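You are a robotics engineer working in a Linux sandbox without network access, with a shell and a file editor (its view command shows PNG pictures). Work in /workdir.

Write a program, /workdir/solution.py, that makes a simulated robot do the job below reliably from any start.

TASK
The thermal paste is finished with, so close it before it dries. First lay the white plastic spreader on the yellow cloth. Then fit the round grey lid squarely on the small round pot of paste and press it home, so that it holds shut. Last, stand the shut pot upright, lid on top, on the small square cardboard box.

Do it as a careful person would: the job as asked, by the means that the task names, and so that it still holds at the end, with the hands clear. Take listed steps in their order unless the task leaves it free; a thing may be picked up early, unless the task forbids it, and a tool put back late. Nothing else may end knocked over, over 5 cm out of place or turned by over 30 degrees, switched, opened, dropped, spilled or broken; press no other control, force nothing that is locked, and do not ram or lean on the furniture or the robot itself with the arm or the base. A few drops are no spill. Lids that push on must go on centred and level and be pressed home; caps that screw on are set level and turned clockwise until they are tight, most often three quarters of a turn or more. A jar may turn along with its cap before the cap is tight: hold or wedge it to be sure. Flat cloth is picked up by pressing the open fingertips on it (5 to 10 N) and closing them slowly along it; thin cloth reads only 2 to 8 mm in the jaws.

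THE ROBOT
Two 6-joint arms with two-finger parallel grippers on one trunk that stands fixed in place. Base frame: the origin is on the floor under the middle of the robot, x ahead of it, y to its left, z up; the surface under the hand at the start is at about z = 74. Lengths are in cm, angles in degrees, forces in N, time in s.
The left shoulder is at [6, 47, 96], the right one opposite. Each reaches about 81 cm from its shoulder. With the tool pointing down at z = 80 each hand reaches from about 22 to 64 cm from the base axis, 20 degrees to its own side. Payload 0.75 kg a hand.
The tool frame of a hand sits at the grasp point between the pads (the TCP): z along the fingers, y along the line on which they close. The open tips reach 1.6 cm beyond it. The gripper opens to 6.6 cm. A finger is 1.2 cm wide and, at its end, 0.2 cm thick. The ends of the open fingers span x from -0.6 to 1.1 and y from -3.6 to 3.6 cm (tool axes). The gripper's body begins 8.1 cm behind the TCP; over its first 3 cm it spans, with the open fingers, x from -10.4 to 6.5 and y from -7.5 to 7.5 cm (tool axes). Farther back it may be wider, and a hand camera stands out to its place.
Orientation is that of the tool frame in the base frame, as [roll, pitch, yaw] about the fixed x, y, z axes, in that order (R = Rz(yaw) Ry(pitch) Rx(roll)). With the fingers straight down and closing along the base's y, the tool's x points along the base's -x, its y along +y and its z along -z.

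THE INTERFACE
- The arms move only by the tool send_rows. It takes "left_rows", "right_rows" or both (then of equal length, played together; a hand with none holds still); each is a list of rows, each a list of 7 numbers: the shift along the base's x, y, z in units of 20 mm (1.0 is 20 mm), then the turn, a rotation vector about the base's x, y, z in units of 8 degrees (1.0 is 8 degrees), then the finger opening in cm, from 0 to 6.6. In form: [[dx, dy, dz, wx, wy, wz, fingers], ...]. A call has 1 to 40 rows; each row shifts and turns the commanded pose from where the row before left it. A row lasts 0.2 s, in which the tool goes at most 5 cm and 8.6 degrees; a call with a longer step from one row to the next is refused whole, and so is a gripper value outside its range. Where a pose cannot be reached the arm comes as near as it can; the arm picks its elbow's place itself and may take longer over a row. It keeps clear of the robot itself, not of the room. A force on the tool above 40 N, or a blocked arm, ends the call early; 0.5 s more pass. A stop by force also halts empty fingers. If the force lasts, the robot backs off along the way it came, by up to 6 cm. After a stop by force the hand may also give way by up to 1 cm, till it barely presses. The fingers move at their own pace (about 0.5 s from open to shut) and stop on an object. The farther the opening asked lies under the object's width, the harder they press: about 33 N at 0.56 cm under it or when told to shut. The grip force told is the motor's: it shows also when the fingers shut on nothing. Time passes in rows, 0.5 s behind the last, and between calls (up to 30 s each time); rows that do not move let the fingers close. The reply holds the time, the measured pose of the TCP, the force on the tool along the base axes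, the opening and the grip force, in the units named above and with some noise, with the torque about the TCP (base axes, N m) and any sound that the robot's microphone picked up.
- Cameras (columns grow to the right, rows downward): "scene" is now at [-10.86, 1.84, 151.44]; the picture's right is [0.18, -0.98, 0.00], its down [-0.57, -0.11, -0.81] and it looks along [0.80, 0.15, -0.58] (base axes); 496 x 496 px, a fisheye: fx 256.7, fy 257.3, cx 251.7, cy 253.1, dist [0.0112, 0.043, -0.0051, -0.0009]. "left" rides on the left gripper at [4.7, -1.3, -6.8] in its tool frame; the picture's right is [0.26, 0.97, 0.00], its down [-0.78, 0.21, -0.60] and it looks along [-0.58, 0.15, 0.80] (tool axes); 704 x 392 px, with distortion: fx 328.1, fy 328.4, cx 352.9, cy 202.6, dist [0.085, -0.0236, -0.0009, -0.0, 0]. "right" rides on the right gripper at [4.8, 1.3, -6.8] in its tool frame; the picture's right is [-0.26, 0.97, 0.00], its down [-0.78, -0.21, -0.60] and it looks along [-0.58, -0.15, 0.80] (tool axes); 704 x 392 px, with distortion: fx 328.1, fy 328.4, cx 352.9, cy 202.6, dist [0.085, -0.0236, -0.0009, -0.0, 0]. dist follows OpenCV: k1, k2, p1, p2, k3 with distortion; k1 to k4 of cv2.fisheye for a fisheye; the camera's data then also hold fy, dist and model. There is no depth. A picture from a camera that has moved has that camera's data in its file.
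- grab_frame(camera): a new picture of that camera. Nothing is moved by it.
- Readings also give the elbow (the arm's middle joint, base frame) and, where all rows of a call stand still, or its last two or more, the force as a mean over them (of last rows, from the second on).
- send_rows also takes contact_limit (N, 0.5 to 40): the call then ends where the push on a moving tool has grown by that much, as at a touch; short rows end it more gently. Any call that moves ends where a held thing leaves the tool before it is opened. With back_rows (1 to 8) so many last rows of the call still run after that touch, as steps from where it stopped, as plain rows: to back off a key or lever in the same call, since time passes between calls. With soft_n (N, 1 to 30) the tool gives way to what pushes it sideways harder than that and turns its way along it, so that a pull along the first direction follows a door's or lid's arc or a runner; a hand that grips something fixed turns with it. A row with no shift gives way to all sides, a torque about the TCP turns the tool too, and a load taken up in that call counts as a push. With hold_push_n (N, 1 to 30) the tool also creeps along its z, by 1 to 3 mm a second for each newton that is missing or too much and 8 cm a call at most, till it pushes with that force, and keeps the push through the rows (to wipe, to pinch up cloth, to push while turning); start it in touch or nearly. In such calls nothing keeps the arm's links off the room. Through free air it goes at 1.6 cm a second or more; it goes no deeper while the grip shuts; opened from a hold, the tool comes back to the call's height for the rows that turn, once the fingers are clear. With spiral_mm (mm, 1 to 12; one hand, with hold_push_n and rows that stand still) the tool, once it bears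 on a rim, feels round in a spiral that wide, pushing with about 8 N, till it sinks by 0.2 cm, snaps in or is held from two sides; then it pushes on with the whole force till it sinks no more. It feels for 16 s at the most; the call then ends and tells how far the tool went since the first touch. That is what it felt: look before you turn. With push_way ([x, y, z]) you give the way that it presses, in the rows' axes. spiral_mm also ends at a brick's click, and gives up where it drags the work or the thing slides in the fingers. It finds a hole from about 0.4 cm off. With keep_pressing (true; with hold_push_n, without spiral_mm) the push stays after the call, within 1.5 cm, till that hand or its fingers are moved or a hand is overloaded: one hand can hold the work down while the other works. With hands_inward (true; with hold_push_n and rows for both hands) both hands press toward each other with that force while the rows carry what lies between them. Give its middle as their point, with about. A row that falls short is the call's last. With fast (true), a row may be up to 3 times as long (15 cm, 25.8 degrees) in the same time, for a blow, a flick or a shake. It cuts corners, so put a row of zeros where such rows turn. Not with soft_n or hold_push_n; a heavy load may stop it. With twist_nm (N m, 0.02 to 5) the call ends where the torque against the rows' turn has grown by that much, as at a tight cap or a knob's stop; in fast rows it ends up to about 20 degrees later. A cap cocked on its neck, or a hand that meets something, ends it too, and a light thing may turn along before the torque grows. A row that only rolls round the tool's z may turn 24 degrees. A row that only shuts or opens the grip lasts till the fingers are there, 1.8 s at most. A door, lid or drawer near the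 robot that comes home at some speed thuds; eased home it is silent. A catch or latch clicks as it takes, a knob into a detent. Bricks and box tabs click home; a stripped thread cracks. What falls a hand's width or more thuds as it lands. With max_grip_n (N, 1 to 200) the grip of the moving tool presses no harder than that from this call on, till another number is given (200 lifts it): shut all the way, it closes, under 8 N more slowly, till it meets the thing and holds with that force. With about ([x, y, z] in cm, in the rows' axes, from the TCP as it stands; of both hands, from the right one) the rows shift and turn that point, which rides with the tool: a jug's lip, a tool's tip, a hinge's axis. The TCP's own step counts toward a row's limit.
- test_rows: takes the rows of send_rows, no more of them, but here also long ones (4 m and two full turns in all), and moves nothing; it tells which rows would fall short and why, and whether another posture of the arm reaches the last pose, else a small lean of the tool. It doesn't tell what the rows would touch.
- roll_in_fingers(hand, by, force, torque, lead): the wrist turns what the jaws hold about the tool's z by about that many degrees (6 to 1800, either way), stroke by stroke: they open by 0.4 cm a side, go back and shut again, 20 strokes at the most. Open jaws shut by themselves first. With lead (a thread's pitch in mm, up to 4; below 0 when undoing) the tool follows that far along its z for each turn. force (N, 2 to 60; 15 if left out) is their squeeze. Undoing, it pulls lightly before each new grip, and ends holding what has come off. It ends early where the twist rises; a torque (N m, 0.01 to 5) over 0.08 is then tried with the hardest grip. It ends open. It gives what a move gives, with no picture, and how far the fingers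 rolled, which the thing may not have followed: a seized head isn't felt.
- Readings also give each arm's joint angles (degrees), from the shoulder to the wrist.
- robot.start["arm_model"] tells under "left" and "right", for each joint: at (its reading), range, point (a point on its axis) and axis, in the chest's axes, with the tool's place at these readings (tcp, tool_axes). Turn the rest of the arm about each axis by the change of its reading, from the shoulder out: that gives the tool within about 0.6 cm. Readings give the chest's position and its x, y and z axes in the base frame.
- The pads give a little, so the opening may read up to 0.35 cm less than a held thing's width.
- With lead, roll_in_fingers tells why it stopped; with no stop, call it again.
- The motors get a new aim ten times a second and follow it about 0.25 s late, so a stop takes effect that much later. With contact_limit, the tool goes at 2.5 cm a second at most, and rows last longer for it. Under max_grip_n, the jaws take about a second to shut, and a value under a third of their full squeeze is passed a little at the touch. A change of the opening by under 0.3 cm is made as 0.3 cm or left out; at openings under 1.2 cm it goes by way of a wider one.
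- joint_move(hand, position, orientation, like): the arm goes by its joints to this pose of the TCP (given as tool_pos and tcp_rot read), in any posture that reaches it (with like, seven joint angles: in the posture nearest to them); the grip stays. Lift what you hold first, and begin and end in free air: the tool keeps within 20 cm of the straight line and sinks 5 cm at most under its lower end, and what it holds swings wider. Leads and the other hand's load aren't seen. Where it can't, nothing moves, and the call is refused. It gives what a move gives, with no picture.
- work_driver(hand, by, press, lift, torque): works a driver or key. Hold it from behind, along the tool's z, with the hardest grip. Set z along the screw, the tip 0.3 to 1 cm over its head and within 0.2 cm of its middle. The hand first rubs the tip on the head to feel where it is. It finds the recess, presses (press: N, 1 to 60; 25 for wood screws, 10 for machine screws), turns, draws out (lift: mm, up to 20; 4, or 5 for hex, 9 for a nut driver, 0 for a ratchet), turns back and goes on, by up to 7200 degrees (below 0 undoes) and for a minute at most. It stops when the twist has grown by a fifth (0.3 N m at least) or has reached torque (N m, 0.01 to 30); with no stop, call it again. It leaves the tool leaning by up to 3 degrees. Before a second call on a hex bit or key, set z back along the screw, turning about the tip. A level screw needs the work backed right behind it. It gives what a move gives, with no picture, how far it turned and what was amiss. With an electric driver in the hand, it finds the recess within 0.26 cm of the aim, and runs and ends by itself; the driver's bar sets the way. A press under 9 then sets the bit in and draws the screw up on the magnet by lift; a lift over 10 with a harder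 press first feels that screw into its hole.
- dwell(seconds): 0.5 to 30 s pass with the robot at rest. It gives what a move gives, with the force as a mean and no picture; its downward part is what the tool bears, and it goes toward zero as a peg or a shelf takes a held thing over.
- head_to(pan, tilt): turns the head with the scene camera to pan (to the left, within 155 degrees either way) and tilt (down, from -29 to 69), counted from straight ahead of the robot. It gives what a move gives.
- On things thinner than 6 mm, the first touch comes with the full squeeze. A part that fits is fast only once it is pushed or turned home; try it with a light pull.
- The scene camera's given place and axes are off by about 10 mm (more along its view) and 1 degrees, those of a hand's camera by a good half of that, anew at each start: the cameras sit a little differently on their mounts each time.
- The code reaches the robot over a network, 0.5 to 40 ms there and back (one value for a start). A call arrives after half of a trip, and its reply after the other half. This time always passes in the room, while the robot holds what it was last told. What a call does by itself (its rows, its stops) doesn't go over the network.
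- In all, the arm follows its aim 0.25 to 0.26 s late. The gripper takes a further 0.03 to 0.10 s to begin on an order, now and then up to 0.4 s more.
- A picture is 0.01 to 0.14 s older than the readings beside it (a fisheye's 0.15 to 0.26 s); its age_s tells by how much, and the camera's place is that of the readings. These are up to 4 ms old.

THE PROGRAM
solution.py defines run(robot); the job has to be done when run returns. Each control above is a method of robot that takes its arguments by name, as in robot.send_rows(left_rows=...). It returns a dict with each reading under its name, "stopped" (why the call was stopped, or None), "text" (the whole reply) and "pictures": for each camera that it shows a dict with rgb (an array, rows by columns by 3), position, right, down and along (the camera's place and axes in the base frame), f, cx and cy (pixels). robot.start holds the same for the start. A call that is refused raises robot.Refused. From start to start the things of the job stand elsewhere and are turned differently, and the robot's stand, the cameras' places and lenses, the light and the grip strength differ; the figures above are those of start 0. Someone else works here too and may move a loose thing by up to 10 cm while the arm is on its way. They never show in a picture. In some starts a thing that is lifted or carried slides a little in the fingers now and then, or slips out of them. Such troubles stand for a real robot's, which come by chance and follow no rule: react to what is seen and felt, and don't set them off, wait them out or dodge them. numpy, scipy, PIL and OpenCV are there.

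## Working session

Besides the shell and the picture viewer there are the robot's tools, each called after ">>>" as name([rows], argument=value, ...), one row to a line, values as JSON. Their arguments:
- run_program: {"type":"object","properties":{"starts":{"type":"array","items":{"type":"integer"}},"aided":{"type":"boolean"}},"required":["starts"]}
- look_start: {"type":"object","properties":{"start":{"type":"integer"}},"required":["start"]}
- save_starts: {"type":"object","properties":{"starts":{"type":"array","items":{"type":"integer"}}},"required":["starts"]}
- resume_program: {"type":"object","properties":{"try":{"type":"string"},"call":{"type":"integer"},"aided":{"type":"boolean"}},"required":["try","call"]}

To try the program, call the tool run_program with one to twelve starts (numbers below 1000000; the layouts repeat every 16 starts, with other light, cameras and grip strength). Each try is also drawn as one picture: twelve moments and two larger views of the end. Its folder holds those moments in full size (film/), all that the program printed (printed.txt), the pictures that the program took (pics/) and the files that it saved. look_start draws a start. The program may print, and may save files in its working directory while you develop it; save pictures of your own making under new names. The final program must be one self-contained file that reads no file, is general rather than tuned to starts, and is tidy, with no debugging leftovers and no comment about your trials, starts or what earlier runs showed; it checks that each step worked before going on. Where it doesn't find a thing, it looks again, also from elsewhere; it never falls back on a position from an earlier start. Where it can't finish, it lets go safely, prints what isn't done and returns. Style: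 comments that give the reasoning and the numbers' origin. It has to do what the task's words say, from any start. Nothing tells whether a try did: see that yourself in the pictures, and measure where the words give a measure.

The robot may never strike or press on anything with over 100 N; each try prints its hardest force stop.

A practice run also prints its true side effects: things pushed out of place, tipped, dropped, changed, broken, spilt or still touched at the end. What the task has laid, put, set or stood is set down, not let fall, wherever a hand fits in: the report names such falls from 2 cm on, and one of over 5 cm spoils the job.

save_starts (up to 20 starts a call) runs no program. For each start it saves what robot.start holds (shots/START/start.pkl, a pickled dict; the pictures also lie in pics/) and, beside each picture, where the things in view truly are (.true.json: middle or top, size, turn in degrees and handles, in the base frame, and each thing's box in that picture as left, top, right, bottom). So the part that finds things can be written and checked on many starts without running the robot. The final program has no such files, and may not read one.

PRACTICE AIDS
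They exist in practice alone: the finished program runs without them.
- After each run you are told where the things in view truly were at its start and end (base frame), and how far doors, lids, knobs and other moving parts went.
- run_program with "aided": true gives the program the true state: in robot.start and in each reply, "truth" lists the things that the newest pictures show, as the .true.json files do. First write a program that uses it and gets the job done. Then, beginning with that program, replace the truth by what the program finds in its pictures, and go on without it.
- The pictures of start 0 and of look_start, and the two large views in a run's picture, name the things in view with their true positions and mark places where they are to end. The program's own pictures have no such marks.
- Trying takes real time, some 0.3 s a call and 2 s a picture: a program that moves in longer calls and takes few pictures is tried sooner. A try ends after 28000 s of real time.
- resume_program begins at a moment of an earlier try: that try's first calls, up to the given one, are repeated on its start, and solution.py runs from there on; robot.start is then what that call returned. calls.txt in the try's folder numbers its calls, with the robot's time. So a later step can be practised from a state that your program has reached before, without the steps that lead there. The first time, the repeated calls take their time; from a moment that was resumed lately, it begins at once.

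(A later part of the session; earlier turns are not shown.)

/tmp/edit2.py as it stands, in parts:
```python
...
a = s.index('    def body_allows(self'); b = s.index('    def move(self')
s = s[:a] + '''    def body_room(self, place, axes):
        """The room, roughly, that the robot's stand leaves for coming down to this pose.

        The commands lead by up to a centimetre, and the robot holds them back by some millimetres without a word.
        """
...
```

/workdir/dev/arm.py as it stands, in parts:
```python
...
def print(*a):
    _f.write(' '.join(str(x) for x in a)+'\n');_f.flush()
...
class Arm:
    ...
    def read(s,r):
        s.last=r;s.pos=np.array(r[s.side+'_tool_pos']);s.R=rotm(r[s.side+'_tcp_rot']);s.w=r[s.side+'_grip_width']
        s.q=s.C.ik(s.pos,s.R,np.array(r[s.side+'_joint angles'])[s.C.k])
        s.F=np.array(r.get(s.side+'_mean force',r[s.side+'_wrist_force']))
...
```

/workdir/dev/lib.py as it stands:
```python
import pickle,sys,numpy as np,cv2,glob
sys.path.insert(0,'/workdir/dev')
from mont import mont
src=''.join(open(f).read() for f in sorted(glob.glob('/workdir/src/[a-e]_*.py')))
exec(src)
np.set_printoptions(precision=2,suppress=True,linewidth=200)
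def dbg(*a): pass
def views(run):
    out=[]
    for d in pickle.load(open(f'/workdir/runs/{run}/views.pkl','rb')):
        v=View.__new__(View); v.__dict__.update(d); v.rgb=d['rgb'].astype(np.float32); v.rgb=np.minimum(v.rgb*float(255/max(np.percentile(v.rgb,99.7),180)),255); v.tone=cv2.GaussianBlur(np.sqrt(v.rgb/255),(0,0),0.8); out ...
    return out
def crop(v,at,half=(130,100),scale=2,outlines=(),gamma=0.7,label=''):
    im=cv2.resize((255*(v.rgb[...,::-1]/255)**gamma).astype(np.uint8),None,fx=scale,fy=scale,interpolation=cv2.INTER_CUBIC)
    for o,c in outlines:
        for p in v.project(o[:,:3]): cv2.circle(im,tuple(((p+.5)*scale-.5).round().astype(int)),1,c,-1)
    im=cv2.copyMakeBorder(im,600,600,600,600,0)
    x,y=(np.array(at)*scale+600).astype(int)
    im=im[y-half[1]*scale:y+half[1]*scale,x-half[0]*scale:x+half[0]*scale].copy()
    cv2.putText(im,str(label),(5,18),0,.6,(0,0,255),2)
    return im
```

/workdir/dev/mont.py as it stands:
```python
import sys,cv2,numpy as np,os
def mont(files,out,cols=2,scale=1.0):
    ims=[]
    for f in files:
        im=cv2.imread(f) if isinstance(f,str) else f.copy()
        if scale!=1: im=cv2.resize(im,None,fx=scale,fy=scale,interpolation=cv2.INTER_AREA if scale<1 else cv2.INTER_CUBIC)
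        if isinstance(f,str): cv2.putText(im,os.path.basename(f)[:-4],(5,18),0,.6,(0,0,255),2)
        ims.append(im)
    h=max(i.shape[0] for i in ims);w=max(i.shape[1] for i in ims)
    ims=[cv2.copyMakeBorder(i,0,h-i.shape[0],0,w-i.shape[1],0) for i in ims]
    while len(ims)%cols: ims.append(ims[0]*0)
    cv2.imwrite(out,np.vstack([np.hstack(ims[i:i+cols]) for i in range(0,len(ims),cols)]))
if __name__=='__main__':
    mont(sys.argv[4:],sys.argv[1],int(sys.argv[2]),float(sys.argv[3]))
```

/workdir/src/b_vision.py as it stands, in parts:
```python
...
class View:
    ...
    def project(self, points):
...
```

```bash
cd /workdir && awk '/TROUBLE the arm was stopped/{f=1} f' runs/036_start118/dbg.txt | grep -v "feel\|inch\|pic \|  no \|press " | cut -c1-200 | sed -n 4,44p
```

```text
  100   saw pot [ 32.98 -15.87  76.18] yaw 0 slant 0.0 s 0.96 tilt [-1.2   0.    0.01] Tpot[32.9, -16.3, 74.9]0
  106   saw lid [ 39.71 -16.67  75.  ] yaw 0 slant 0.0 s 0.96 tilt [-1.55  0.32  0.01] Tlid[39.9, -16.2, 74.3]180
  106 choose [ 39.37 -16.74  75.95] [  1.57 -14.95  11.91] (15,) room 1.50
  110   saw lid [ 40.18 -15.98  74.99] yaw 0 slant 0.0 s 1.00 tilt [-1.79 -0.73 -0.  ] Tlid[39.9, -16.2, 74.3]180
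  114   saw lid [ 40.17 -15.94  75.  ] yaw 0 slant 0.0 s 0.97 tilt [-1.71 -0.85 -0.  ] Tlid[39.9, -16.2, 74.3]180
  123  gripped lid 4.19 [ 40.28 -15.87  76.13] Tlid[39.9, -16.1, 74.4]180
  124 == seat_lid
  124   held lid [ 0.46 -0.01  1.04] [-15.46  -0.56] s 0.99 80 w 4.19 Tlid[40.1, -15.8, 76.4]180
  129   held lid [ 0.46 -0.    1.04] [-15.6   -0.46] s 0.96 80 w 4.19 Tlid[33.3, -16.2, 78.8]170
  129   pot below [ 32.98 -15.81  76.12] s 0.89 18 lid off [-0.17 -0.19  2.22] tilt [-0.94 10.31  0.  ] Tpot[32.9, -16.3, 74.9]0 Tlid[33.3, -16.2, 78.8]170
  131   held lid [ 0.46 -0.    1.03] [-15.43  -0.33] s 0.96 81 w 4.19 Tlid[33.0, -15.8, 77.4]170
  131   pot below [ 33.   -15.82  76.12] s 0.88 25 lid off [-0.05  0.28  0.82] tilt [ 0.4  10.14  0.  ] Tpot[32.9, -16.3, 74.9]0 Tlid[33.0, -15.8, 77.4]170
  134   held lid [ 0.46 -0.01  1.04] [-15.46  -0.54] s 0.91 82 w 4.19 Tlid[33.2, -15.9, 76.8]170
  134   pot below [ 32.96 -15.79  76.1 ] s 0.83 24 lid off [0.05 0.02 0.3 ] tilt [0.1  9.95 0.  ] Tpot[32.9, -16.3, 74.9]0 Tlid[33.2, -15.9, 76.8]170
  139   held lid [ 0.49 -0.    1.03] [-6.88  0.08] s 0.95 77 w 4.19 Tlid[33.3, -15.8, 76.2]179
  139   pot below [ 33.01 -15.77  76.11] s 0.83 29 lid off [ 0.02  0.05 -0.33] tilt [-0.73  1.05  0.  ] Tpot[32.9, -16.3, 74.9]0 Tlid[33.3, -15.8, 76.2]179
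  141   held lid [ 0.49 -0.    1.02] [-4.46  0.2 ] s 0.94 78 w 4.19 Tlid[32.8, -16.4, 76.2]180
  141   pot below [ 32.48 -16.41  76.11] s 0.17 30 lid off [ 0.08  0.07 -0.38] tilt [-0.9   0.77  0.  ] Tpot[32.5, -16.8, 74.9]0 Tlid[32.8, -16.4, 76.2]180
  145 released Tpot[32.5, -16.8, 74.9]0 Tlid[32.8, -16.4, 76.2]180
  145 == tend_pot
  146   saw shut [ 32.83 -16.32  76.35] yaw 0 slant 33.3 s 0.88 tilt [-1.71 -0.85 -0.  ] Tshut[32.8, -16.4, 76.2]180
  146 choose [ 32.8  -16.35  77.38] [ 1.64 -9.91 18.78] (10,) room 1.50
  150   saw shut [ 32.7  -16.18  76.29] yaw 0 slant 47.9 s 0.80 tilt [-1.71 -0.85 -0.  ] Tshut[32.8, -16.4, 76.2]180
  154   saw shut [ 32.96 -16.08  76.79] yaw 0 slant 0.2 s 0.90 tilt [-1.71 -0.85 -0.  ] Tshut[32.8, -16.4, 76.2]180
  162  gripped shut 4.21 [ 32.82 -16.27  77.77] Tshut[32.9, -16.4, 76.2]180
  165   held lid [-0.11 -0.    0.99] [-9.77  0.04] s 1.00 76 w 4.21 Tlid[32.7, -16.5, 79.8]180
  165   foot 0.28 18
  165   left behind? None False Tpot[32.5, -16.8, 74.9]0 Tlid[32.7, -16.5, 79.8]180
  165 TROUBLE the lid came off the pot
  168 == seat_lid
  168   held lid [-0.11 -0.    0.99] [-9.76  0.07] s 0.96 77 w 4.21 Tlid[32.8, -16.5, 81.8]180
  170   held lid [-0.11  0.    1.  ] [-9.97  0.45] s 0.99 77 w 4.21 Tlid[29.5, -7.5, 82.7]171
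  173   held lid [-0.12  0.    1.  ] [-10.    0.2] s 0.97 77 w 4.19 Tlid[24.8, -4.6, 91.6]170
  187   held lid [-0.11  0.    1.  ] [-10.01   0.44] s 0.97 78 w 4.19 Tlid[28.7, -8.4, 82.6]170
  194   held lid [-0.12 -0.    1.  ] [-9.76  0.22] s 0.99 76 w 4.14 Tlid[66.2, -33.5, 83.0]170
  202   held lid [-0.12 -0.    1.02] [-9.85  0.31] s 0.99 76 w 4.14 Tlid[25.3, -4.2, 91.7]171
  207   held lid [-0.11  0.    0.98] [-10.01   0.25] s 0.95 78 w 4.14 Tlid[25.4, -33.5, 92.6]173
  213   held lid [-0.11 -0.    0.99] [-9.87  0.18] s 0.99 76 w 4.14 Tlid[25.5, -16.5, 91.6]171
  217   held lid [-0.11  0.    0.99] [-9.84  0.29] s 1.00 76 w 4.14 Tlid[25.3, 6.3, 90.2]179
  220   held lid [-0.12  0.    1.01] [-9.68 -0.  ] s 0.97 76 w 4.14 Tlid[35.0, 4.0, 90.8]179
  226 MOVED lid of the paste pot [35.0, 4.0, 90.8] [24.9, -20.9, 74.3] 180 tcp [ 24.83 -21.96  93.37]
```

```bash
cd /workdir && grep -B1 "saw lid\|saw shut" runs/036_start118/dbg.txt | grep pic | tr '\n' ' '; grep -B1 "no ('pot" runs/036_start118/dbg.txt | head -3; grep -n "pic" runs/036_start118/dbg.txt | sed -n 29,36p | tr '\n' ' '; cat > /tmp/v.py <<'EOF'
import sys; sys.path.insert(0,'dev')
from lib import *
V=views('036_start118'); ims=[]
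for i,p in ((12,[41,-29,75]),(18,[39.7,-16.7,75]),(19,[40.2,-16,75]),(20,[40.2,-16,75])):
    v=V[i]; ims.append(crop(v,v.project(np.array(p,float)),half=(85,85),scale=2,label=i))
row=np.hstack(ims)
full=np.hstack([np.clip(V[i].rgb[...,::-1],0,255).astype(np.uint8) for i in (32,33)])[:, :row.shape[1]]
cv2.imwrite('/tmp/a.png',np.vstack([row,full]))
EOF
python3 /tmp/v.py
python3 - <<'EOF'
import glob,re,numpy as np
M=[]
for f in sorted(glob.glob('/workdir/runs/0[123]*/dbg.txt')):
    if f.split('/')[-2]<'019': continue
    L=open(f).read().splitlines(); prev=False
    for l in L:
        m=re.search(r'feel \[(.*?)\]',l)
        if m and not prev: M.append(np.hypot(*np.array(m[1].split(),float)[:2]))
        prev=bool(m)
M=np.array(M); print(len(M),np.percentile(M,[50,75,90,95,99,100]).round(2))
EOF
```

```text
   74   pic 11    77   pic 12    78   pic 13   106   pic 18   110   pic 19   114   pic 20   146   pic 27   150   pic 28   154   pic 29   244   pic 45   251   pic 46   255   pic 47   303   pic 59   309   pic 60   311   pic 61   170   held lid [-0.11  0.    1.  ] [-9.97  0.45] s 0.99 77 w 4.21 Tlid[29.5, -7.5, 82.7]171
  170   no ('pot',) at [ 35.5  -14.17  76.  ] Tpot[32.5, -16.8, 74.9]0
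--
116:  150   pic 28 118:  154   pic 29 121:  165   pic 30 127:  168   pic 31 129:  170   pic 32 132:  173   pic 33 135:  179   pic 34 136:  187   pic 35 351 [0.18 0.3  0.47 0.56 0.78 0.94]
```

View /tmp/a.png

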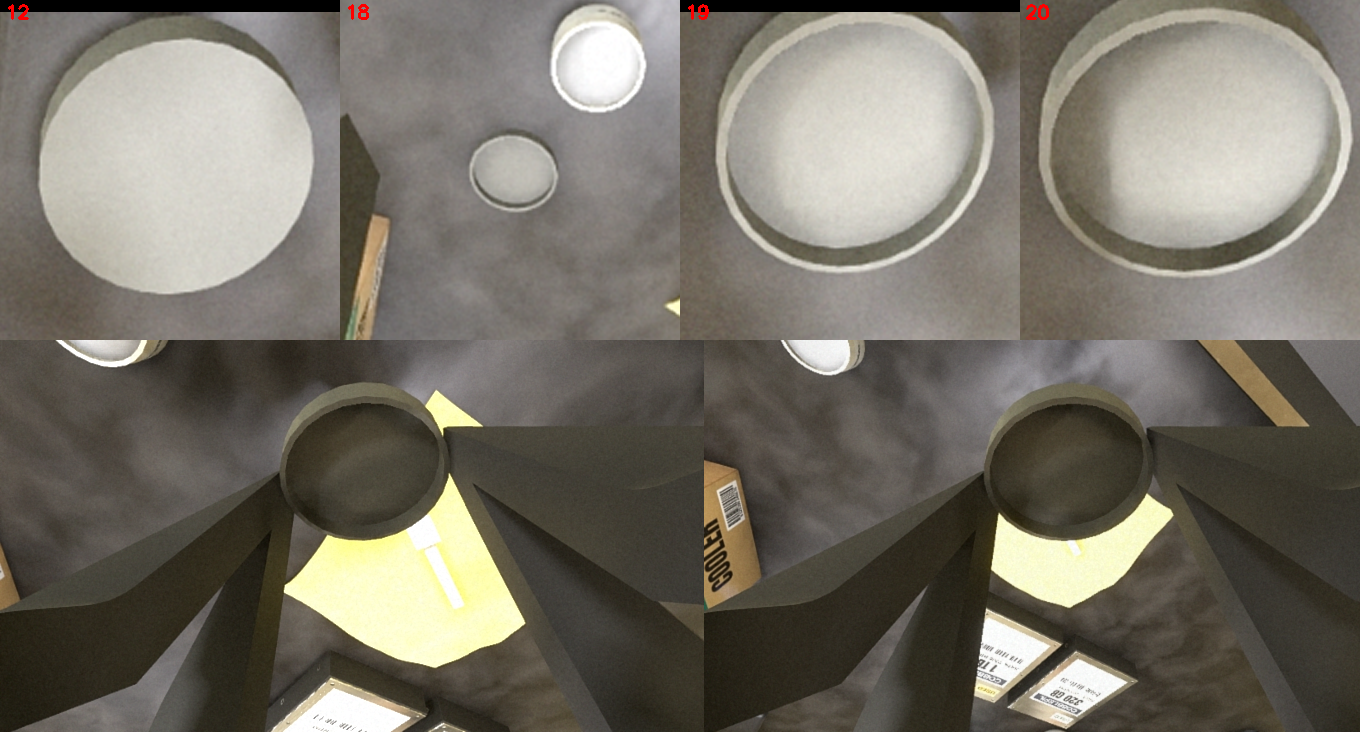

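```bash
cd /workdir && wc -l src/*.py && cat src/e_job.py
```

```text
   92 src/a_base.py
  264 src/b_vision.py
  267 src/c_find.py
  219 src/d_arm.py
  610 src/e_job.py
   41 src/z_dbg.py
 1493 total
# ---------------------------------------------------------------------------------------------- the job

NAMES = {"cloth": "cloth", "spreader": "spreader", "box": "box", "lid": "lid", "pot": "pot", "shut": "pot", "stood": "pot"}
POTS = ("pot", "shut", "stood")         # the ways in which the pot may be met
CROOKED = 7.0           # a lid that seems tilted by more than the tool can be off (6 degrees) lies askew
# The robot's stand reaches over the desk to x = 18. By test_rows, it keeps the TCP beyond x = 22 to 25 as the hand
# is turned, and beyond 18.3 if the fingers point back at it. Things that lie nearer are first fetched out that way.
CLEAR_OF_STAND, BACKWARDS = 25.0, 178.0
HOOK_TILT = 10.0        # the lid's low side then dips by its skirt's depth, 0.35 cm, before the rest meets the rim
HOOK_OUT = 0.45         # how far out the lid comes down: more than the wrist's largest jump, 0.3 cm
HOOK_DEPTH = 0.38       # how far under the rim the skirt's low side goes: 0.2 cm of rounded rim, and a grip on the wall
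HOOK_TOW = 0.4          # how far the skirt tows the pot, which draws it into line sideways too


def hand_points(opening):
    """Points about 2 cm apart on the fingers and on the first of the gripper's body (from the task), in tool axes."""
    points = []
    for back in np.arange(0, 10, 1.6):
        for hand in (-1, 1):
            a, b, c, d = finger_corners(opening, hand, back)
            points += [p + (q - p) * t for p, q in ((a, b), (b, d), (d, c)) for t in (0, 0.33, 0.67, 1)]
    points = np.clip(points, [-11, -7.5, -9], [7, 7.5, 2])
    return np.vstack([points, np.mgrid[-10.4:6.5:9j, -7.5:7.5:8j, -11.1:-8.1:2j].reshape(3, -1).T])


def viewpoint(place, axes, distance, angle=24.0, aside=6.0):
    """The TCP from which the hand camera has place at this distance, so many degrees up and to the left
    of the tool's axis. At 24 and 6 degrees a thing shows whole, just above the gap between the fingertips."""
    camera = np.array([4.7, 1.3, -6.8])         # in tool axes, from the task
    ray = unit(np.array([*-np.tan(np.radians([angle, aside])), 1]))
    return beyond_x(place - axes @ (camera + distance * ray), CLEAR_OF_STAND)


def round_grasp(sight, axes, depth):
    """The TCP that has the middle of the lid's wall on the tool's axis and the tips depth cm under the lid's top."""
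    wall = sight.top - LID_HEIGHT / 2 * sight.normal
    return wall + axes[:, 2] * ((depth - LID_HEIGHT / 2) / -axes[2, 2] - TIP)


@dataclass
class Hold:
    """What the fingers hold. Its top, normal and yaw count from the tool; origin tells where and as what it was taken."""
    kind: str
    top: np.ndarray
    normal: np.ndarray
    yaw: float
    width: float
    lean: float
    origin: tuple


class Job:
    def __init__(self, robot):
        self.robot, self.arm = robot, Arm(robot, "right")
        self.eye = HandCamera(robot, self.arm)
        self.scene = self.view = None           # the latest pictures from the head and from the hand
        self.known = {}                         # the latest Sight of each thing that is not in the hand
        self.first = {}                         # where each thing was first seen
        self.held = self.lid_rest = None        # a Hold, and where the lid last lay on the desk
        self.hook_depth, self.regrips = HOOK_DEPTH, 0
        self.troubles = 0                       # since the last step that went well
        self.ready = self.laid = self.pressed = self.snapped = self.stood = False
        self.fell = False                       # whether the last thing to leave the hand slipped out of it

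    # ---- getting about

    def axes(self):
        return self.eye.tilt @ self.arm.axes

    def go(self, place, axes=None, **how):
        self.arm.move(place, self.arm.axes if axes is None else self.eye.tilt.T @ axes, **how)

    def reaches(self, place, axes):
        return self.arm.chain.reaches(place, self.eye.tilt.T @ axes)

    def feel_down(self, place, axes, beyond):
        return self.arm.feel_down(place, self.eye.tilt.T @ axes, beyond)

    def room(self, place, axes, opening, spare=()):
        """The least distance from the hand and its load to the box and the pot, taken as blocks, but for those to spare."""
        points, least = hand_points(opening), 10.0
        if self.held:
            # The load counts as if it had slid down to the fingers' ends.
            reach, hang = (LID_RADIUS, ROUND[self.held.kind]) if self.held.kind in ROUND else (4.7, 0.5)
            points = np.vstack([points, circle((TIP + hang) * UP, UP, reach, count=12)[:, :3]])
        points = place + points @ axes.T
        for kind, half in (("box", BOX_SIDE / 2), *((kind, LID_RADIUS) for kind in POTS)):
            if kind in self.known and kind not in spare:
                local = (points - self.known[kind].top) @ turn([0, 0, self.known[kind].yaw])
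                least = min(least, np.c_[abs(local[:, :2]) - half, local[:, 2]].max(1).min())
        return least

    def travel(self, place, axes):
        """Go up, across and down, no higher than it takes: what slips then falls but little."""
        start, was = self.arm.place, self.axes()
        swing = spin_of(place, axes) + bearing(place) - spin_of(start, was) - bearing(start)
        if abs(swing) > 165:
            # The shorter way round might run the wrist's last joint into its stop.
            self.travel(beyond_x(start + 4 * UP, CLEAR_OF_STAND), pointing(yaw_of(was) + swing / 2))
            start, was = self.arm.place, self.axes()
        rotation = turn_vector(axes @ was.T)
        margin = min(1.5, *(self.room(*end, self.arm.opening) - 0.1 for end in ((start, was), (place, axes))))
        # At the lowest, the fingertips and what they hold pass a centimetre over the pot and the disks.
        for cruise in TABLE + TIP + np.array([3.8, 5.5, 7, 9, 11, 13, 15]):
            a, b = (at_height(end, max(cruise, end[2])) for end in (start, place))
            way = [(a + t * (b - a), turn(t * rotation) @ was) for t in np.linspace(0, 1, 20)]
            if "box" in self.known and min(self.room(*pose, self.arm.opening) for pose in way) > margin:
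                break
        if np.linalg.norm((place - start)[:2]) > 2.5 or np.linalg.norm(rotation) > 20:
            if a[2] > start[2] + 0.3:
                self.go(a, stride=1.5, rests=0)
            if b[2] > place[2] + 0.3:
                self.go(b, axes, rests=0)
        self.go(place, axes, stride=2.0 if self.held else 3.0)

    def rise(self, height):
        self.go(self.arm.place + height * UP, stride=1.0)

    def choose(self, poses, opening, spare=()):
        """The first of these poses (TCP, axes, ...) that the arm reaches with room to spare, else the roomiest.

        When trouble keeps coming, the pose may be its cause, so a later one is taken each time.
        """
        fair, skip, enough = [], max(self.troubles - 1, 0), 1.5
        for pose in poses:
            if all(self.reaches(pose[0] + up * UP, pose[1]) for up in (0, 3)):
                room = min(self.room(pose[0] + up * UP, pose[1], opening, spare) for up in (0, 3, 6))
                if room > 0.4 and (room := min(room, self.arm.body_room(pose[0], self.eye.tilt.T @ pose[1]), enough)):
                    fair.append((room, pose))
                    if sum(room == enough for room, _ in fair) > skip:
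                        break
        if not fair:
            raise Trouble("there is no way for the hand to get there")
        fair.sort(key=lambda entry: -entry[0])
        best = [pose for room, pose in fair if room > fair[0][0] - 0.3]
        pose = best[skip % len(best)]; dbg('choose', pose[0], turn_vector(pose[1] @ pointing(0).T), pose[2:], 'room', fair[0][0])  #DBG
        return best[skip % len(best)]

    # ---- looking

    def look(self):
        """A picture from the hand; what the hand holds is masked, and measured anew if it is round."""
        view = self.view = self.eye.look()
        held = self.held
        if held:
            top, normal = view.tcp + view.tool @ held.top, view.tool @ held.normal
            if held.kind == "spreader":
                yaw = yaw_of(view.tool)
                view.hide(np.vstack([patch(Sight(top + up * UP, UP, yaw), [-5, 5], [-1.2, 1.2]) for up in (-0.7, 0.3)]))
                return view
            sight = held_lid(view, Sight(top, normal))
            dbg('  held', held.kind, view.tool.T @ (sight.top - view.tcp), np.degrees(view.tool.T @ sight.normal)[:2], 's', sight.support, sight.shown, 'w', self.arm.opening, true('lid'))  #DBG
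            if sight.support > 0.6:
                top, normal = sight.top, sight.normal
                held.top, held.normal = view.tool.T @ (top - view.tcp), view.tool.T @ normal
            view.held = Sight(top, normal)
            view.hide(np.vstack([circle(top - depth * normal, normal, LID_RADIUS)[:, :3] for depth in (0, ROUND[held.kind])]))
        return view

    def note(self, view, kind, sight):
        if kind in ("lid", "pot"):
            sight = self.eye.level_by(view, sight)
        if kind in POTS:
            self.known = {other: seen for other, seen in self.known.items() if other not in POTS}
        self.known[kind] = sight
        self.first.setdefault(kind, sight.top)
        dbg('  saw', kind, sight.top, 'yaw %.0f slant %.1f s %.2f' % (sight.yaw, slant(sight.normal), sight.support), 'tilt', turn_vector(self.eye.tilt), true(kind))  #DBG
        return sight

    def survey(self):
        """The head camera's picture, with the right arm drawn out of its way."""
        self.travel(np.array([30.0, -50.0, 104.0]), pointing(0))
        self.robot.head_to(pan=-15, tilt=55)
        self.robot.dwell(seconds=0.5)           # the fisheye's picture is up to 0.26 s old
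        self.scene = View(self.robot.grab_frame(camera="scene")["pictures"]["scene"])
        keep(self.scene, None)  #DBG

    def places_to_look(self, kinds):
        """Pairs (place, distance): where it last was, where the head camera suggests, then all over the desk."""
        near = 30 if kinds[0] in ("cloth", "box") else 19
        last = [self.known[kind] for kind in kinds if kind in self.known] or likely_places(self.scene, kinds[0])
        for sight in last[:1]:
            yield sight.top, near
            yield sight.top, near + 11
        self.survey()
        for kind in kinds:
            for sight in likely_places(self.scene, kind)[:2]:
                yield sight.top, near
        grid = [(35, -30), (35, -14), (35, 2), (50, -5), (52, -22), (52, -38), (20, -5), (20, -17), (20, -29)]
        grid += [(66, -22), (66, -38)] if kinds[0] == "box" or "stood" in kinds else []
        for spot in sorted(grid, key=lambda spot: np.linalg.norm(spot - last[0].top[:2]) if last else 0):
            yield at_height(spot, TABLE + BOX_HEIGHT * ("box" in kinds)), 32

    def find(self, *kinds):
        """Look for a thing, which may be met as any of these kinds, until the hand camera shows it."""
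        for place, distance in self.places_to_look(kinds):
            ways = [pointing(BACKWARDS)] * int(place[0] < CLEAR_OF_STAND - 2) + [pointing(bearing(place), lean) for lean in range(0, 51, 10)]
            # What the hand holds fills the picture's middle, so the search then uses its left.
            poses = [(viewpoint(place, axes, distance, *(13, 35) if self.held else ()), axes) for axes in ways]
            poses = [pose for pose in poses if self.reaches(*pose) and self.room(*pose, 6.6) > 2]
            if poses:
                self.travel(*poses[0])
                view = self.look()
                for kind in kinds:
                    sight = recognise(view, kind, place)
                    if sight:
                        return self.note(view, kind, sight)
                dbg('  no', kinds, 'at', place, true(kinds[0]))  #DBG
        raise Trouble(f"the {NAMES[kinds[0]]} was not found")

    def check(self, kind, tolerance=1.5):
        """Measure a thing again from where the hand is; Trouble if it is no longer where it was."""
        view, was = self.look(), self.known[kind]
        sight = sharpen(view, kind, was) or recognise(view, kind, was.top)
        if sight:
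            sight = self.note(view, kind, sight)
        if not sight or np.linalg.norm((sight.top - was.top)[:2]) > tolerance:
            dbg('  check failed', kind, true(kind))  #DBG
            raise Trouble(f"the {NAMES[kind]} is not where it was")
        return sight

    # ---- taking and leaving

    def shut_on(self, kind, width, lean):
        """Shut the fingers on a thing and lift it clear."""
        sight, place, axes = self.known[kind], self.arm.place, self.axes()
        self.arm.grip(0)
        dbg(' gripped', kind, self.arm.opening, self.arm.place, true(kind))  #DBG
        if abs(self.arm.opening - width) > 0.35:            # the pads give by up to 0.35 cm
            raise Trouble(f"the fingers missed the {NAMES[kind]}")
        top = axes.T @ (sight.top - place) * [1, 0, 1]      # shutting centres it between the fingers
        del self.known[kind]
        self.held = Hold("shut" if kind == "stood" else kind, top, axes.T @ sight.normal, sight.yaw - yaw_of(axes),
                         self.arm.opening, lean, (place, axes, kind))
        self.rise(2.0)

    def let_go(self, kind):
        """Open just enough, so that the fingers sweep nothing aside, and lift off."""
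        self.known[kind] = Sight(self.arm.place + self.axes() @ self.held.top, UP, yaw_of(self.axes()) + self.held.yaw)
        self.held, self.fell = None, False
        self.arm.grip(min(self.arm.opening + 1.4, 6.6))
        self.rise(3.0)
        self.arm.fingers = 6.6

    def recover(self):
        """After trouble: feel whether the hand still holds its thing, and lift it clear of whatever it touches."""
        self.arm.send([], rests=4)
        if self.held and self.arm.opening < self.held.width - 0.4:
            kind, self.held, self.fell = self.held.kind, None, True
            self.known[kind] = Sight(at_height(self.arm.place, TABLE + ROUND.get(kind, 0.5)), UP)
        if not self.held and self.arm.fingers == 0:
            self.arm.grip(min(self.arm.opening + 1.4, 6.6))
        if self.arm.place[2] < TABLE + BOX_HEIGHT + 5:
            self.go(beyond_x(self.arm.place + 2 * UP, CLEAR_OF_STAND - 2), stride=1.0)
        if not self.held:
            self.arm.grip(6.6)

    def put_back(self):
        """Set what the hand holds down where it came from."""
        place, axes, kind = self.held.origin
        self.travel(place + 2.5 * UP, axes)
        self.feel_down(place + 1.5 * UP, axes, 3.0)
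        self.let_go(kind if self.held.kind == "shut" else self.held.kind)

    def fetch_out(self, sight):
        """Set a thing taken from beside the stand down well clear of it, about where it first lay, since there is room."""
        place, axes, kind = self.held.origin
< truncated lines 276-338 >
...gers may have to come askew. As they shut, they turn the light spreader square to them.
            back = (BACKWARDS - spreader.yaw + 90) % 180 - 90
            square = BACKWARDS - spreader.yaw - back
            ways += [(square + np.clip(back, -skew, skew), 25, along) for skew in (0, 20, 40) for along in stations]
        place, axes, way = self.choose([(*grasp(spreader, *way), way) for way in ways], 2.8)
        over_cloth, cornered = cloth_beside(self.view, spreader, way[2]) > 0, way[1] not in leans
        self.travel(viewpoint(spreader.top, axes, 15, aside=0), axes)
        self.go(grasp(self.check("spreader", 2.5), *way)[0] + 2 * UP, axes)
        place, axes = grasp(self.check("spreader"), *way)
        self.arm.grip(3.8 if cornered else 2.0 if over_cloth else 2.8)
        self.feel_down(place, axes, 1.0)
        if over_cloth:
            # The handle is 0.5 cm thick, so the tips can shut 0.2 cm clear of the cloth. Only sinking is that exact.
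            place = self.arm.place + 0.2 * UP
            self.rise(1.0)
            self.arm.inch_down(place)
        self.shut_on("spreader", 0.7, way[1])
        if cornered:
            self.fetch_out(spreader)
        elif on_cloth:
            # It fell where it belongs. It is laid right there, since carrying it might drag the cloth along.
            self.put_back()

    def lay_spreader(self):
        place, axes = self.choose([self.cloth_landing(self.held.lean, short) for short in (0, 1, -1, 2, -2, 3)], 1.0)
        self.travel(place + 2 * UP, axes)
        below = patch(Sight(at_height(place, TABLE), UP), *[np.linspace(-3.5, 3.5, 8)] * 2)
        if cloth_share(self.look(), below) < 0.7:
            self.find("cloth")
            raise Trouble("the cloth was not under the spreader")
        dbg('below', cloth_share(self.view, below), len(self.view.colours(below)))  #DBG
        if not self.feel_down(place, axes, 1.0):
            raise Trouble("the cloth was not felt")
        self.rise(0.15)                         # off the cloth, or the opening fingers would ruck it
        self.let_go("spreader")
        # From close by the cloth fills the picture and so does not glare; the white spreader then shows on it.
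        self.rise(1.5)
        self.laid = self.lies_on_cloth(self.check("spreader", 3.0))

    def tend_pot(self):
        """Look at the pot and do what its state calls for."""
        sight = self.find(*POTS)
        if "pot" in self.known:
            self.pressed = self.snapped = False
            if sight.top[0] < CLEAR_OF_STAND:
                self.take_round("pot", (15, 25), POT_HEIGHT - 0.5)
                self.fetch_out(sight)
            else:
                self.take_lid()
        elif "shut" in self.known and not self.pressed and slant(sight.normal) < 2 * CROOKED:
            self.press_lid()
        else:
            self.take_pot()

    def take_round(self, kind, leans, depth):
        """Take one of the round things with the fingertips depth cm under its top."""
        def plan(sight):
            ways = [(pointing(bearing(sight.top) + hand * yaw, lean), lean)
                    for yaw in range(0, 151, 30) for hand in (1, -1) for lean in leans]
            # A tilted lid is taken across its level diameter; steps of 30 degrees come within 9 of that.
            poses = [(round_grasp(sight, axes, depth), axes, lean) for axes, lean in ways if abs(axes[:, 1] @ sight.normal) < 0.16]
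            return self.choose(poses, 5.8, [kind, "box"] if kind == "stood" else [kind])

        place, axes, lean = plan(self.known[kind])
        self.travel(place + (depth + 2.5) * UP, axes)
        sight = self.check(kind)
        if abs(axes[:, 1] @ sight.normal) > 0.2:
            place, axes, lean = plan(sight)
            self.travel(place + (depth + 2.5) * UP, axes)
            sight = self.check(kind)
        # Of a tilted lid, one side stands higher than the middle.
        self.go(round_grasp(sight, axes, depth) + (depth + 0.5 + np.hypot(*sight.normal[:2])) * UP, axes)
        place = round_grasp(self.check(kind), axes, depth)
        self.arm.fingers = 5.8
        if place[2] - TIP < TABLE + 0.9 and kind == "lid":
            self.feel_down(place, axes, 0.6)
        else:
            self.go(place + 0.4 * UP, axes, stride=0.6)
            self.go(place, axes, stride=0.6)
            self.arm.relax()
        self.shut_on(kind, 2 * (POT_RADIUS if kind == "pot" else LID_RADIUS) - 0.1, lean)

    def take_lid(self):
        # The pot's height is measured best from close by, while no lid hides it.
        axes = pointing(bearing(self.known["pot"].top), 5)
        self.travel(viewpoint(self.known["pot"].top, axes, 13), axes)
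        self.check("pot")
        self.lid_rest = self.find("lid").top
        self.take_round("lid", (15, 10, 25), 0.6)

    def lay_lid_aside(self):
        """Set the lid down where it last lay, but a lid's width from the pot, so that it can be taken anew."""
        pot = self.known["pot"].top
        away = (self.lid_rest - pot) * [1, 1, 0]
        rest = at_height(pot + unit(away) * max(np.linalg.norm(away), 4 * LID_RADIUS), TABLE + LID_HEIGHT)
        ways = [pointing(bearing(rest), lean) for lean in range(-20, 36, 5)]
        ways.sort(key=lambda axes: slant(axes @ self.held.normal))
        place, axes = self.choose([(rest - axes @ self.held.top, axes) for axes in ways], 5.8)
        self.travel(place + 2.5 * UP, axes)
        self.feel_down(place + 1.0 * UP, axes, 2.0)
        self.let_go("lid")

    def seat_lid(self):
        """Get the lid's skirt over the pot's rim.

        The skirt clears the pot by about 0.6 mm, which is less than the wrist's jumps. So the lid is brought down
        tilted and too far out, until its low far side hangs behind the pot, and is then drawn in. The skirt catches
        the light pot and tows it into its own middle, and the lid, let go, drops level.
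        """
        self.look()
        pot = self.known.get("pot") or self.find("pot")
        if pot.top[0] < CLEAR_OF_STAND - 1:
            self.lay_lid_aside()
            raise Trouble("the pot stands too near the robot")
        out = heading(bearing(pot.top))
        side = np.cross(UP, out)
        tilted = turn(HOOK_TILT * side) @ UP

        def goal(height):
            """The middle of the lid's top when the low side of its skirt is this high over the rim."""
            skirt = pot.top + HOOK_OUT * out + (height + POT_RADIUS * np.sin(np.radians(HOOK_TILT))) * UP
            return skirt + LID_HEIGHT * tilted

        def look_below(guess):
            view = self.look()
            sight = seek_round(view, "pot", guess, (0.5, 0.5, 0.1, 0.3))
            dbg('  pot below', sight.top, 's', sight.support, sight.shown, 'lid off', (view.held.top - goal(0) + pot.top - sight.top) @ np.array([out, side, UP]).T, 'tilt', turn_vector(turn_onto(UP, view.held.normal)) @ np.array([out, side, UP]).T, true('pot'), true('lid'))  #DBG
            return view, Sight(sight.top, UP) if sight.support > 0.45 and sight.shown > 12 else None

        for height, move in ((2.2, self.travel), (1.0, self.go)):
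            # The camera sees past the lid to the pot only while the lid faces away from it, as when it was taken.
            if not 0 < np.degrees(-self.held.normal[0]) < 32 or abs(self.held.normal[1]) > 0.15 or abs(self.held.top[0]) > 1.2:
                self.lay_lid_aside()
                raise Trouble("the lid sat crooked in the fingers")
            axes = pointing(bearing(pot.top), 5)
            axes = turn_onto(axes @ self.held.normal, tilted) @ axes
            move(goal(height) - axes @ self.held.top, axes)
            view, pot = look_below(pot)
            if not pot:
                self.find("pot")
                raise Trouble("the pot was not under the lid")
        for height in (0.3, -self.hook_depth):
            place = view.tcp + goal(height) - view.held.top
            self.arm.inch_down(place, lambda miss: height < 0 or abs(miss @ side) < 0.04 and abs(miss @ out) < 0.15)
            # From here on the lid may hide too much of the pot, which then counts as standing where it stood.
            view, seen = look_below(pot)
            pot = seen or pot
            if np.linalg.norm(view.held.top - goal(height)) > 0.45:
                raise Trouble("the lid did not come down at the pot's rim")
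        self.known["pot"] = pot
        place = self.arm.place - ((view.held.top - goal(0)) @ out + HOOK_OUT + HOOK_TOW) * out
        for _ in range(3):
            self.arm.inch(place, slop=(1, 1, 0.15))
            if (self.arm.place - place) @ out < 0.15:
                break
        view, pot = look_below(Sight(pot.top - HOOK_TOW * out, UP))
        if pot and np.linalg.norm((view.held.top - LID_HEIGHT * view.held.normal - pot.top)[:2]) > 0.25:
            self.hook_depth = min(self.hook_depth + 0.12, HOOK_DEPTH + 0.25)
            raise Trouble("the lid's skirt did not catch the pot")
        del self.known["pot"]
        self.let_go("shut")
        self.pressed = self.snapped = False
        dbg('released', true('pot'), true('lid'))  #DBG

    def press_lid(self):
        """Press on the lid with the two fingertips, 2 cm apart so that they keep it level, until it snaps."""
        afar = self.known["shut"]
        ways = [pointing(bearing(afar.top) + yaw, lean) for lean in (0, 8) for yaw in (0, 45, -45, 90, -90)]
        place, axes = self.choose([(afar.top - TIP * axes[:, 2], axes) for axes in ways], 2.0, ["shut"])
        self.travel(place + 2.5 * UP, axes)
        lid = self.check("shut")
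        # Shade can feign a tilt in one picture, but hardly in two.
        if min(slant(afar.normal), slant(lid.normal)) > CROOKED:
            self.pressed = True
            raise Trouble("the lid lies crooked on the pot")
        place = lid.top - TIP * axes[:, 2]
        self.arm.fingers = 2.0
        self.go(place + 0.8 * UP, axes)
        self.arm.heard.clear()
        if not self.feel_down(place, axes, 0.6):
            raise Trouble("the lid was not felt")

        def snapped():
            return any("snap" in line for line in self.arm.heard)

        # A lid takes up to 25 N, and friction adds up to 9 N to the reading; at 40 N the robot would stop.
        self.arm.press(35, snapped)
        self.pressed, self.snapped = True, snapped()
        self.rise(2.0)
        self.arm.fingers = 6.6
        dbg('pressed', self.arm.heard, true('pot'), true('lid'))  #DBG

    def box_landing(self, short):
        """Where the lid's top comes when the pot stands so many cm short of the box's middle."""
        middle = self.known["box"].top
        return Sight(middle - short * heading(bearing(middle)) + SHUT_HEIGHT * UP, UP)

    def take_pot(self):
        """Lift the pot by its lid, which also tries whether the lid holds."""
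        kind = "shut" if "shut" in self.known else "stood"
        pot = self.known[kind]
        # A lid that may have to be fitted again is taken by the fingers' very ends, which then stay over the rim.
        depth = SHUT_HEIGHT - 0.4 if self.snapped else 0.6

        def reaches_box(lean):
            axes = pointing(bearing(self.known["box"].top), lean)
            return self.reaches(round_grasp(self.box_landing(1.5), axes, depth) + 2.5 * UP, axes)

        # It stays upright if it is set down with the lean that it was taken with.
        least = next((lean for lean in range(0, 45, 5) if reaches_box(lean)), 45)
        self.take_round(kind, sorted(range(0, 45, 5), key=lambda lean: abs(lean - max(least, 10) - 1)), depth)
        self.rise(1.5)
        self.held.kind = "lid"
        view = self.look()
        left = recognise(view, "pot", pot.top)
        dbg('  left behind?', left, foot_shows(view, view.held), true('pot'), true('lid'))  #DBG
        if left:
            self.note(view, "pot", left)
        if left or not (self.snapped or slant(pot.normal) < CROOKED and foot_shows(view, view.held)):
            raise Trouble("the lid came off the pot")
        self.held.kind, self.snapped = "shut", True
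        # A pot that hangs by the fingers' very ends is set down and taken afresh, before the high way to the box.
        if self.held.top[2] > TIP - 0.9 and self.regrips < 3:
            self.regrips += 1
            self.put_back()

    def stand_pot(self):
        def landing(short, extra_lean):
            lid = self.box_landing(short)
            axes = pointing(bearing(lid.top), self.held.lean)
            axes = turn_onto(axes @ self.held.normal, UP) @ axes
            axes = turn(-extra_lean * np.cross(UP, heading(bearing(lid.top)))) @ axes
            return lid.top + POT_RADIUS * np.sin(np.radians(extra_lean)) * UP - axes @ self.held.top, axes

        # The pot stands wholly on the box up to 4 cm from its middle, and is so squat that it rights itself from a tilt.
        ways = [(short, extra_lean) for extra_lean in (0, 5, 10, 20, 30) for short in (0, 1, 2, 2.5)]
        place, axes = self.choose([landing(*way) for way in ways], 4.2, spare=["box"])
        self.travel(place - 4 * heading(bearing(place)) + 3.5 * UP, axes)
        try:
            self.check("box")
        except Trouble:
            self.find("box")
        place, axes = self.choose([landing(*way) for way in ways], 4.2, spare=["box"])
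        self.travel(place + 1.8 * UP, axes)
        if not self.feel_down(place + 0.3 * UP, axes, 1.5):
            raise Trouble("the box was not felt")
        dbg('on box', true('pot'), true('lid'))  #DBG
        self.let_go("stood")
        lid, box = self.find("stood"), self.known["box"]
        offset = (lid.top - box.top) @ turn([0, 0, box.yaw])
        dbg('final', offset, slant(lid.normal), lid.support, true('pot'), true('lid'), true('box'))  #DBG
        if abs(offset[:2]).max() > BOX_SIDE / 2 - POT_RADIUS or slant(lid.normal) > 2 * CROOKED:
            raise Trouble("the pot does not stand squarely on the box")
        self.stood = True


def run(robot):
    job, troubles, tries = Job(robot), (Trouble, robot.Refused), {}
    while step := job.next_step():
        tries[step] = tries.get(step, 0) + 1
        # The pot is tended three times when all goes well, and each other step is taken once.
        if tries[step] > (16 if step == job.tend_pot else 6):
            break
        try:
            dbg('==', step.__name__)  #DBG
            step()
            job.troubles = 0
        except troubles as trouble:
            job.troubles += 1
            print(f"Trying again, since {trouble}.")
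            dbg('TROUBLE', trouble)  #DBG
            with suppress(*troubles):
                job.recover()
    if job.stood:
        print("Done.")
        return
    with suppress(*troubles):
        if job.held:
            job.put_back()
    lacks = [(job.laid, "the spreader is not on the cloth"), (job.snapped, "the pot is not shut"), (False, "the pot is not on the box")]
    print("Not done: " + "; ".join(lack for done, lack in lacks if not done) + ".")
```

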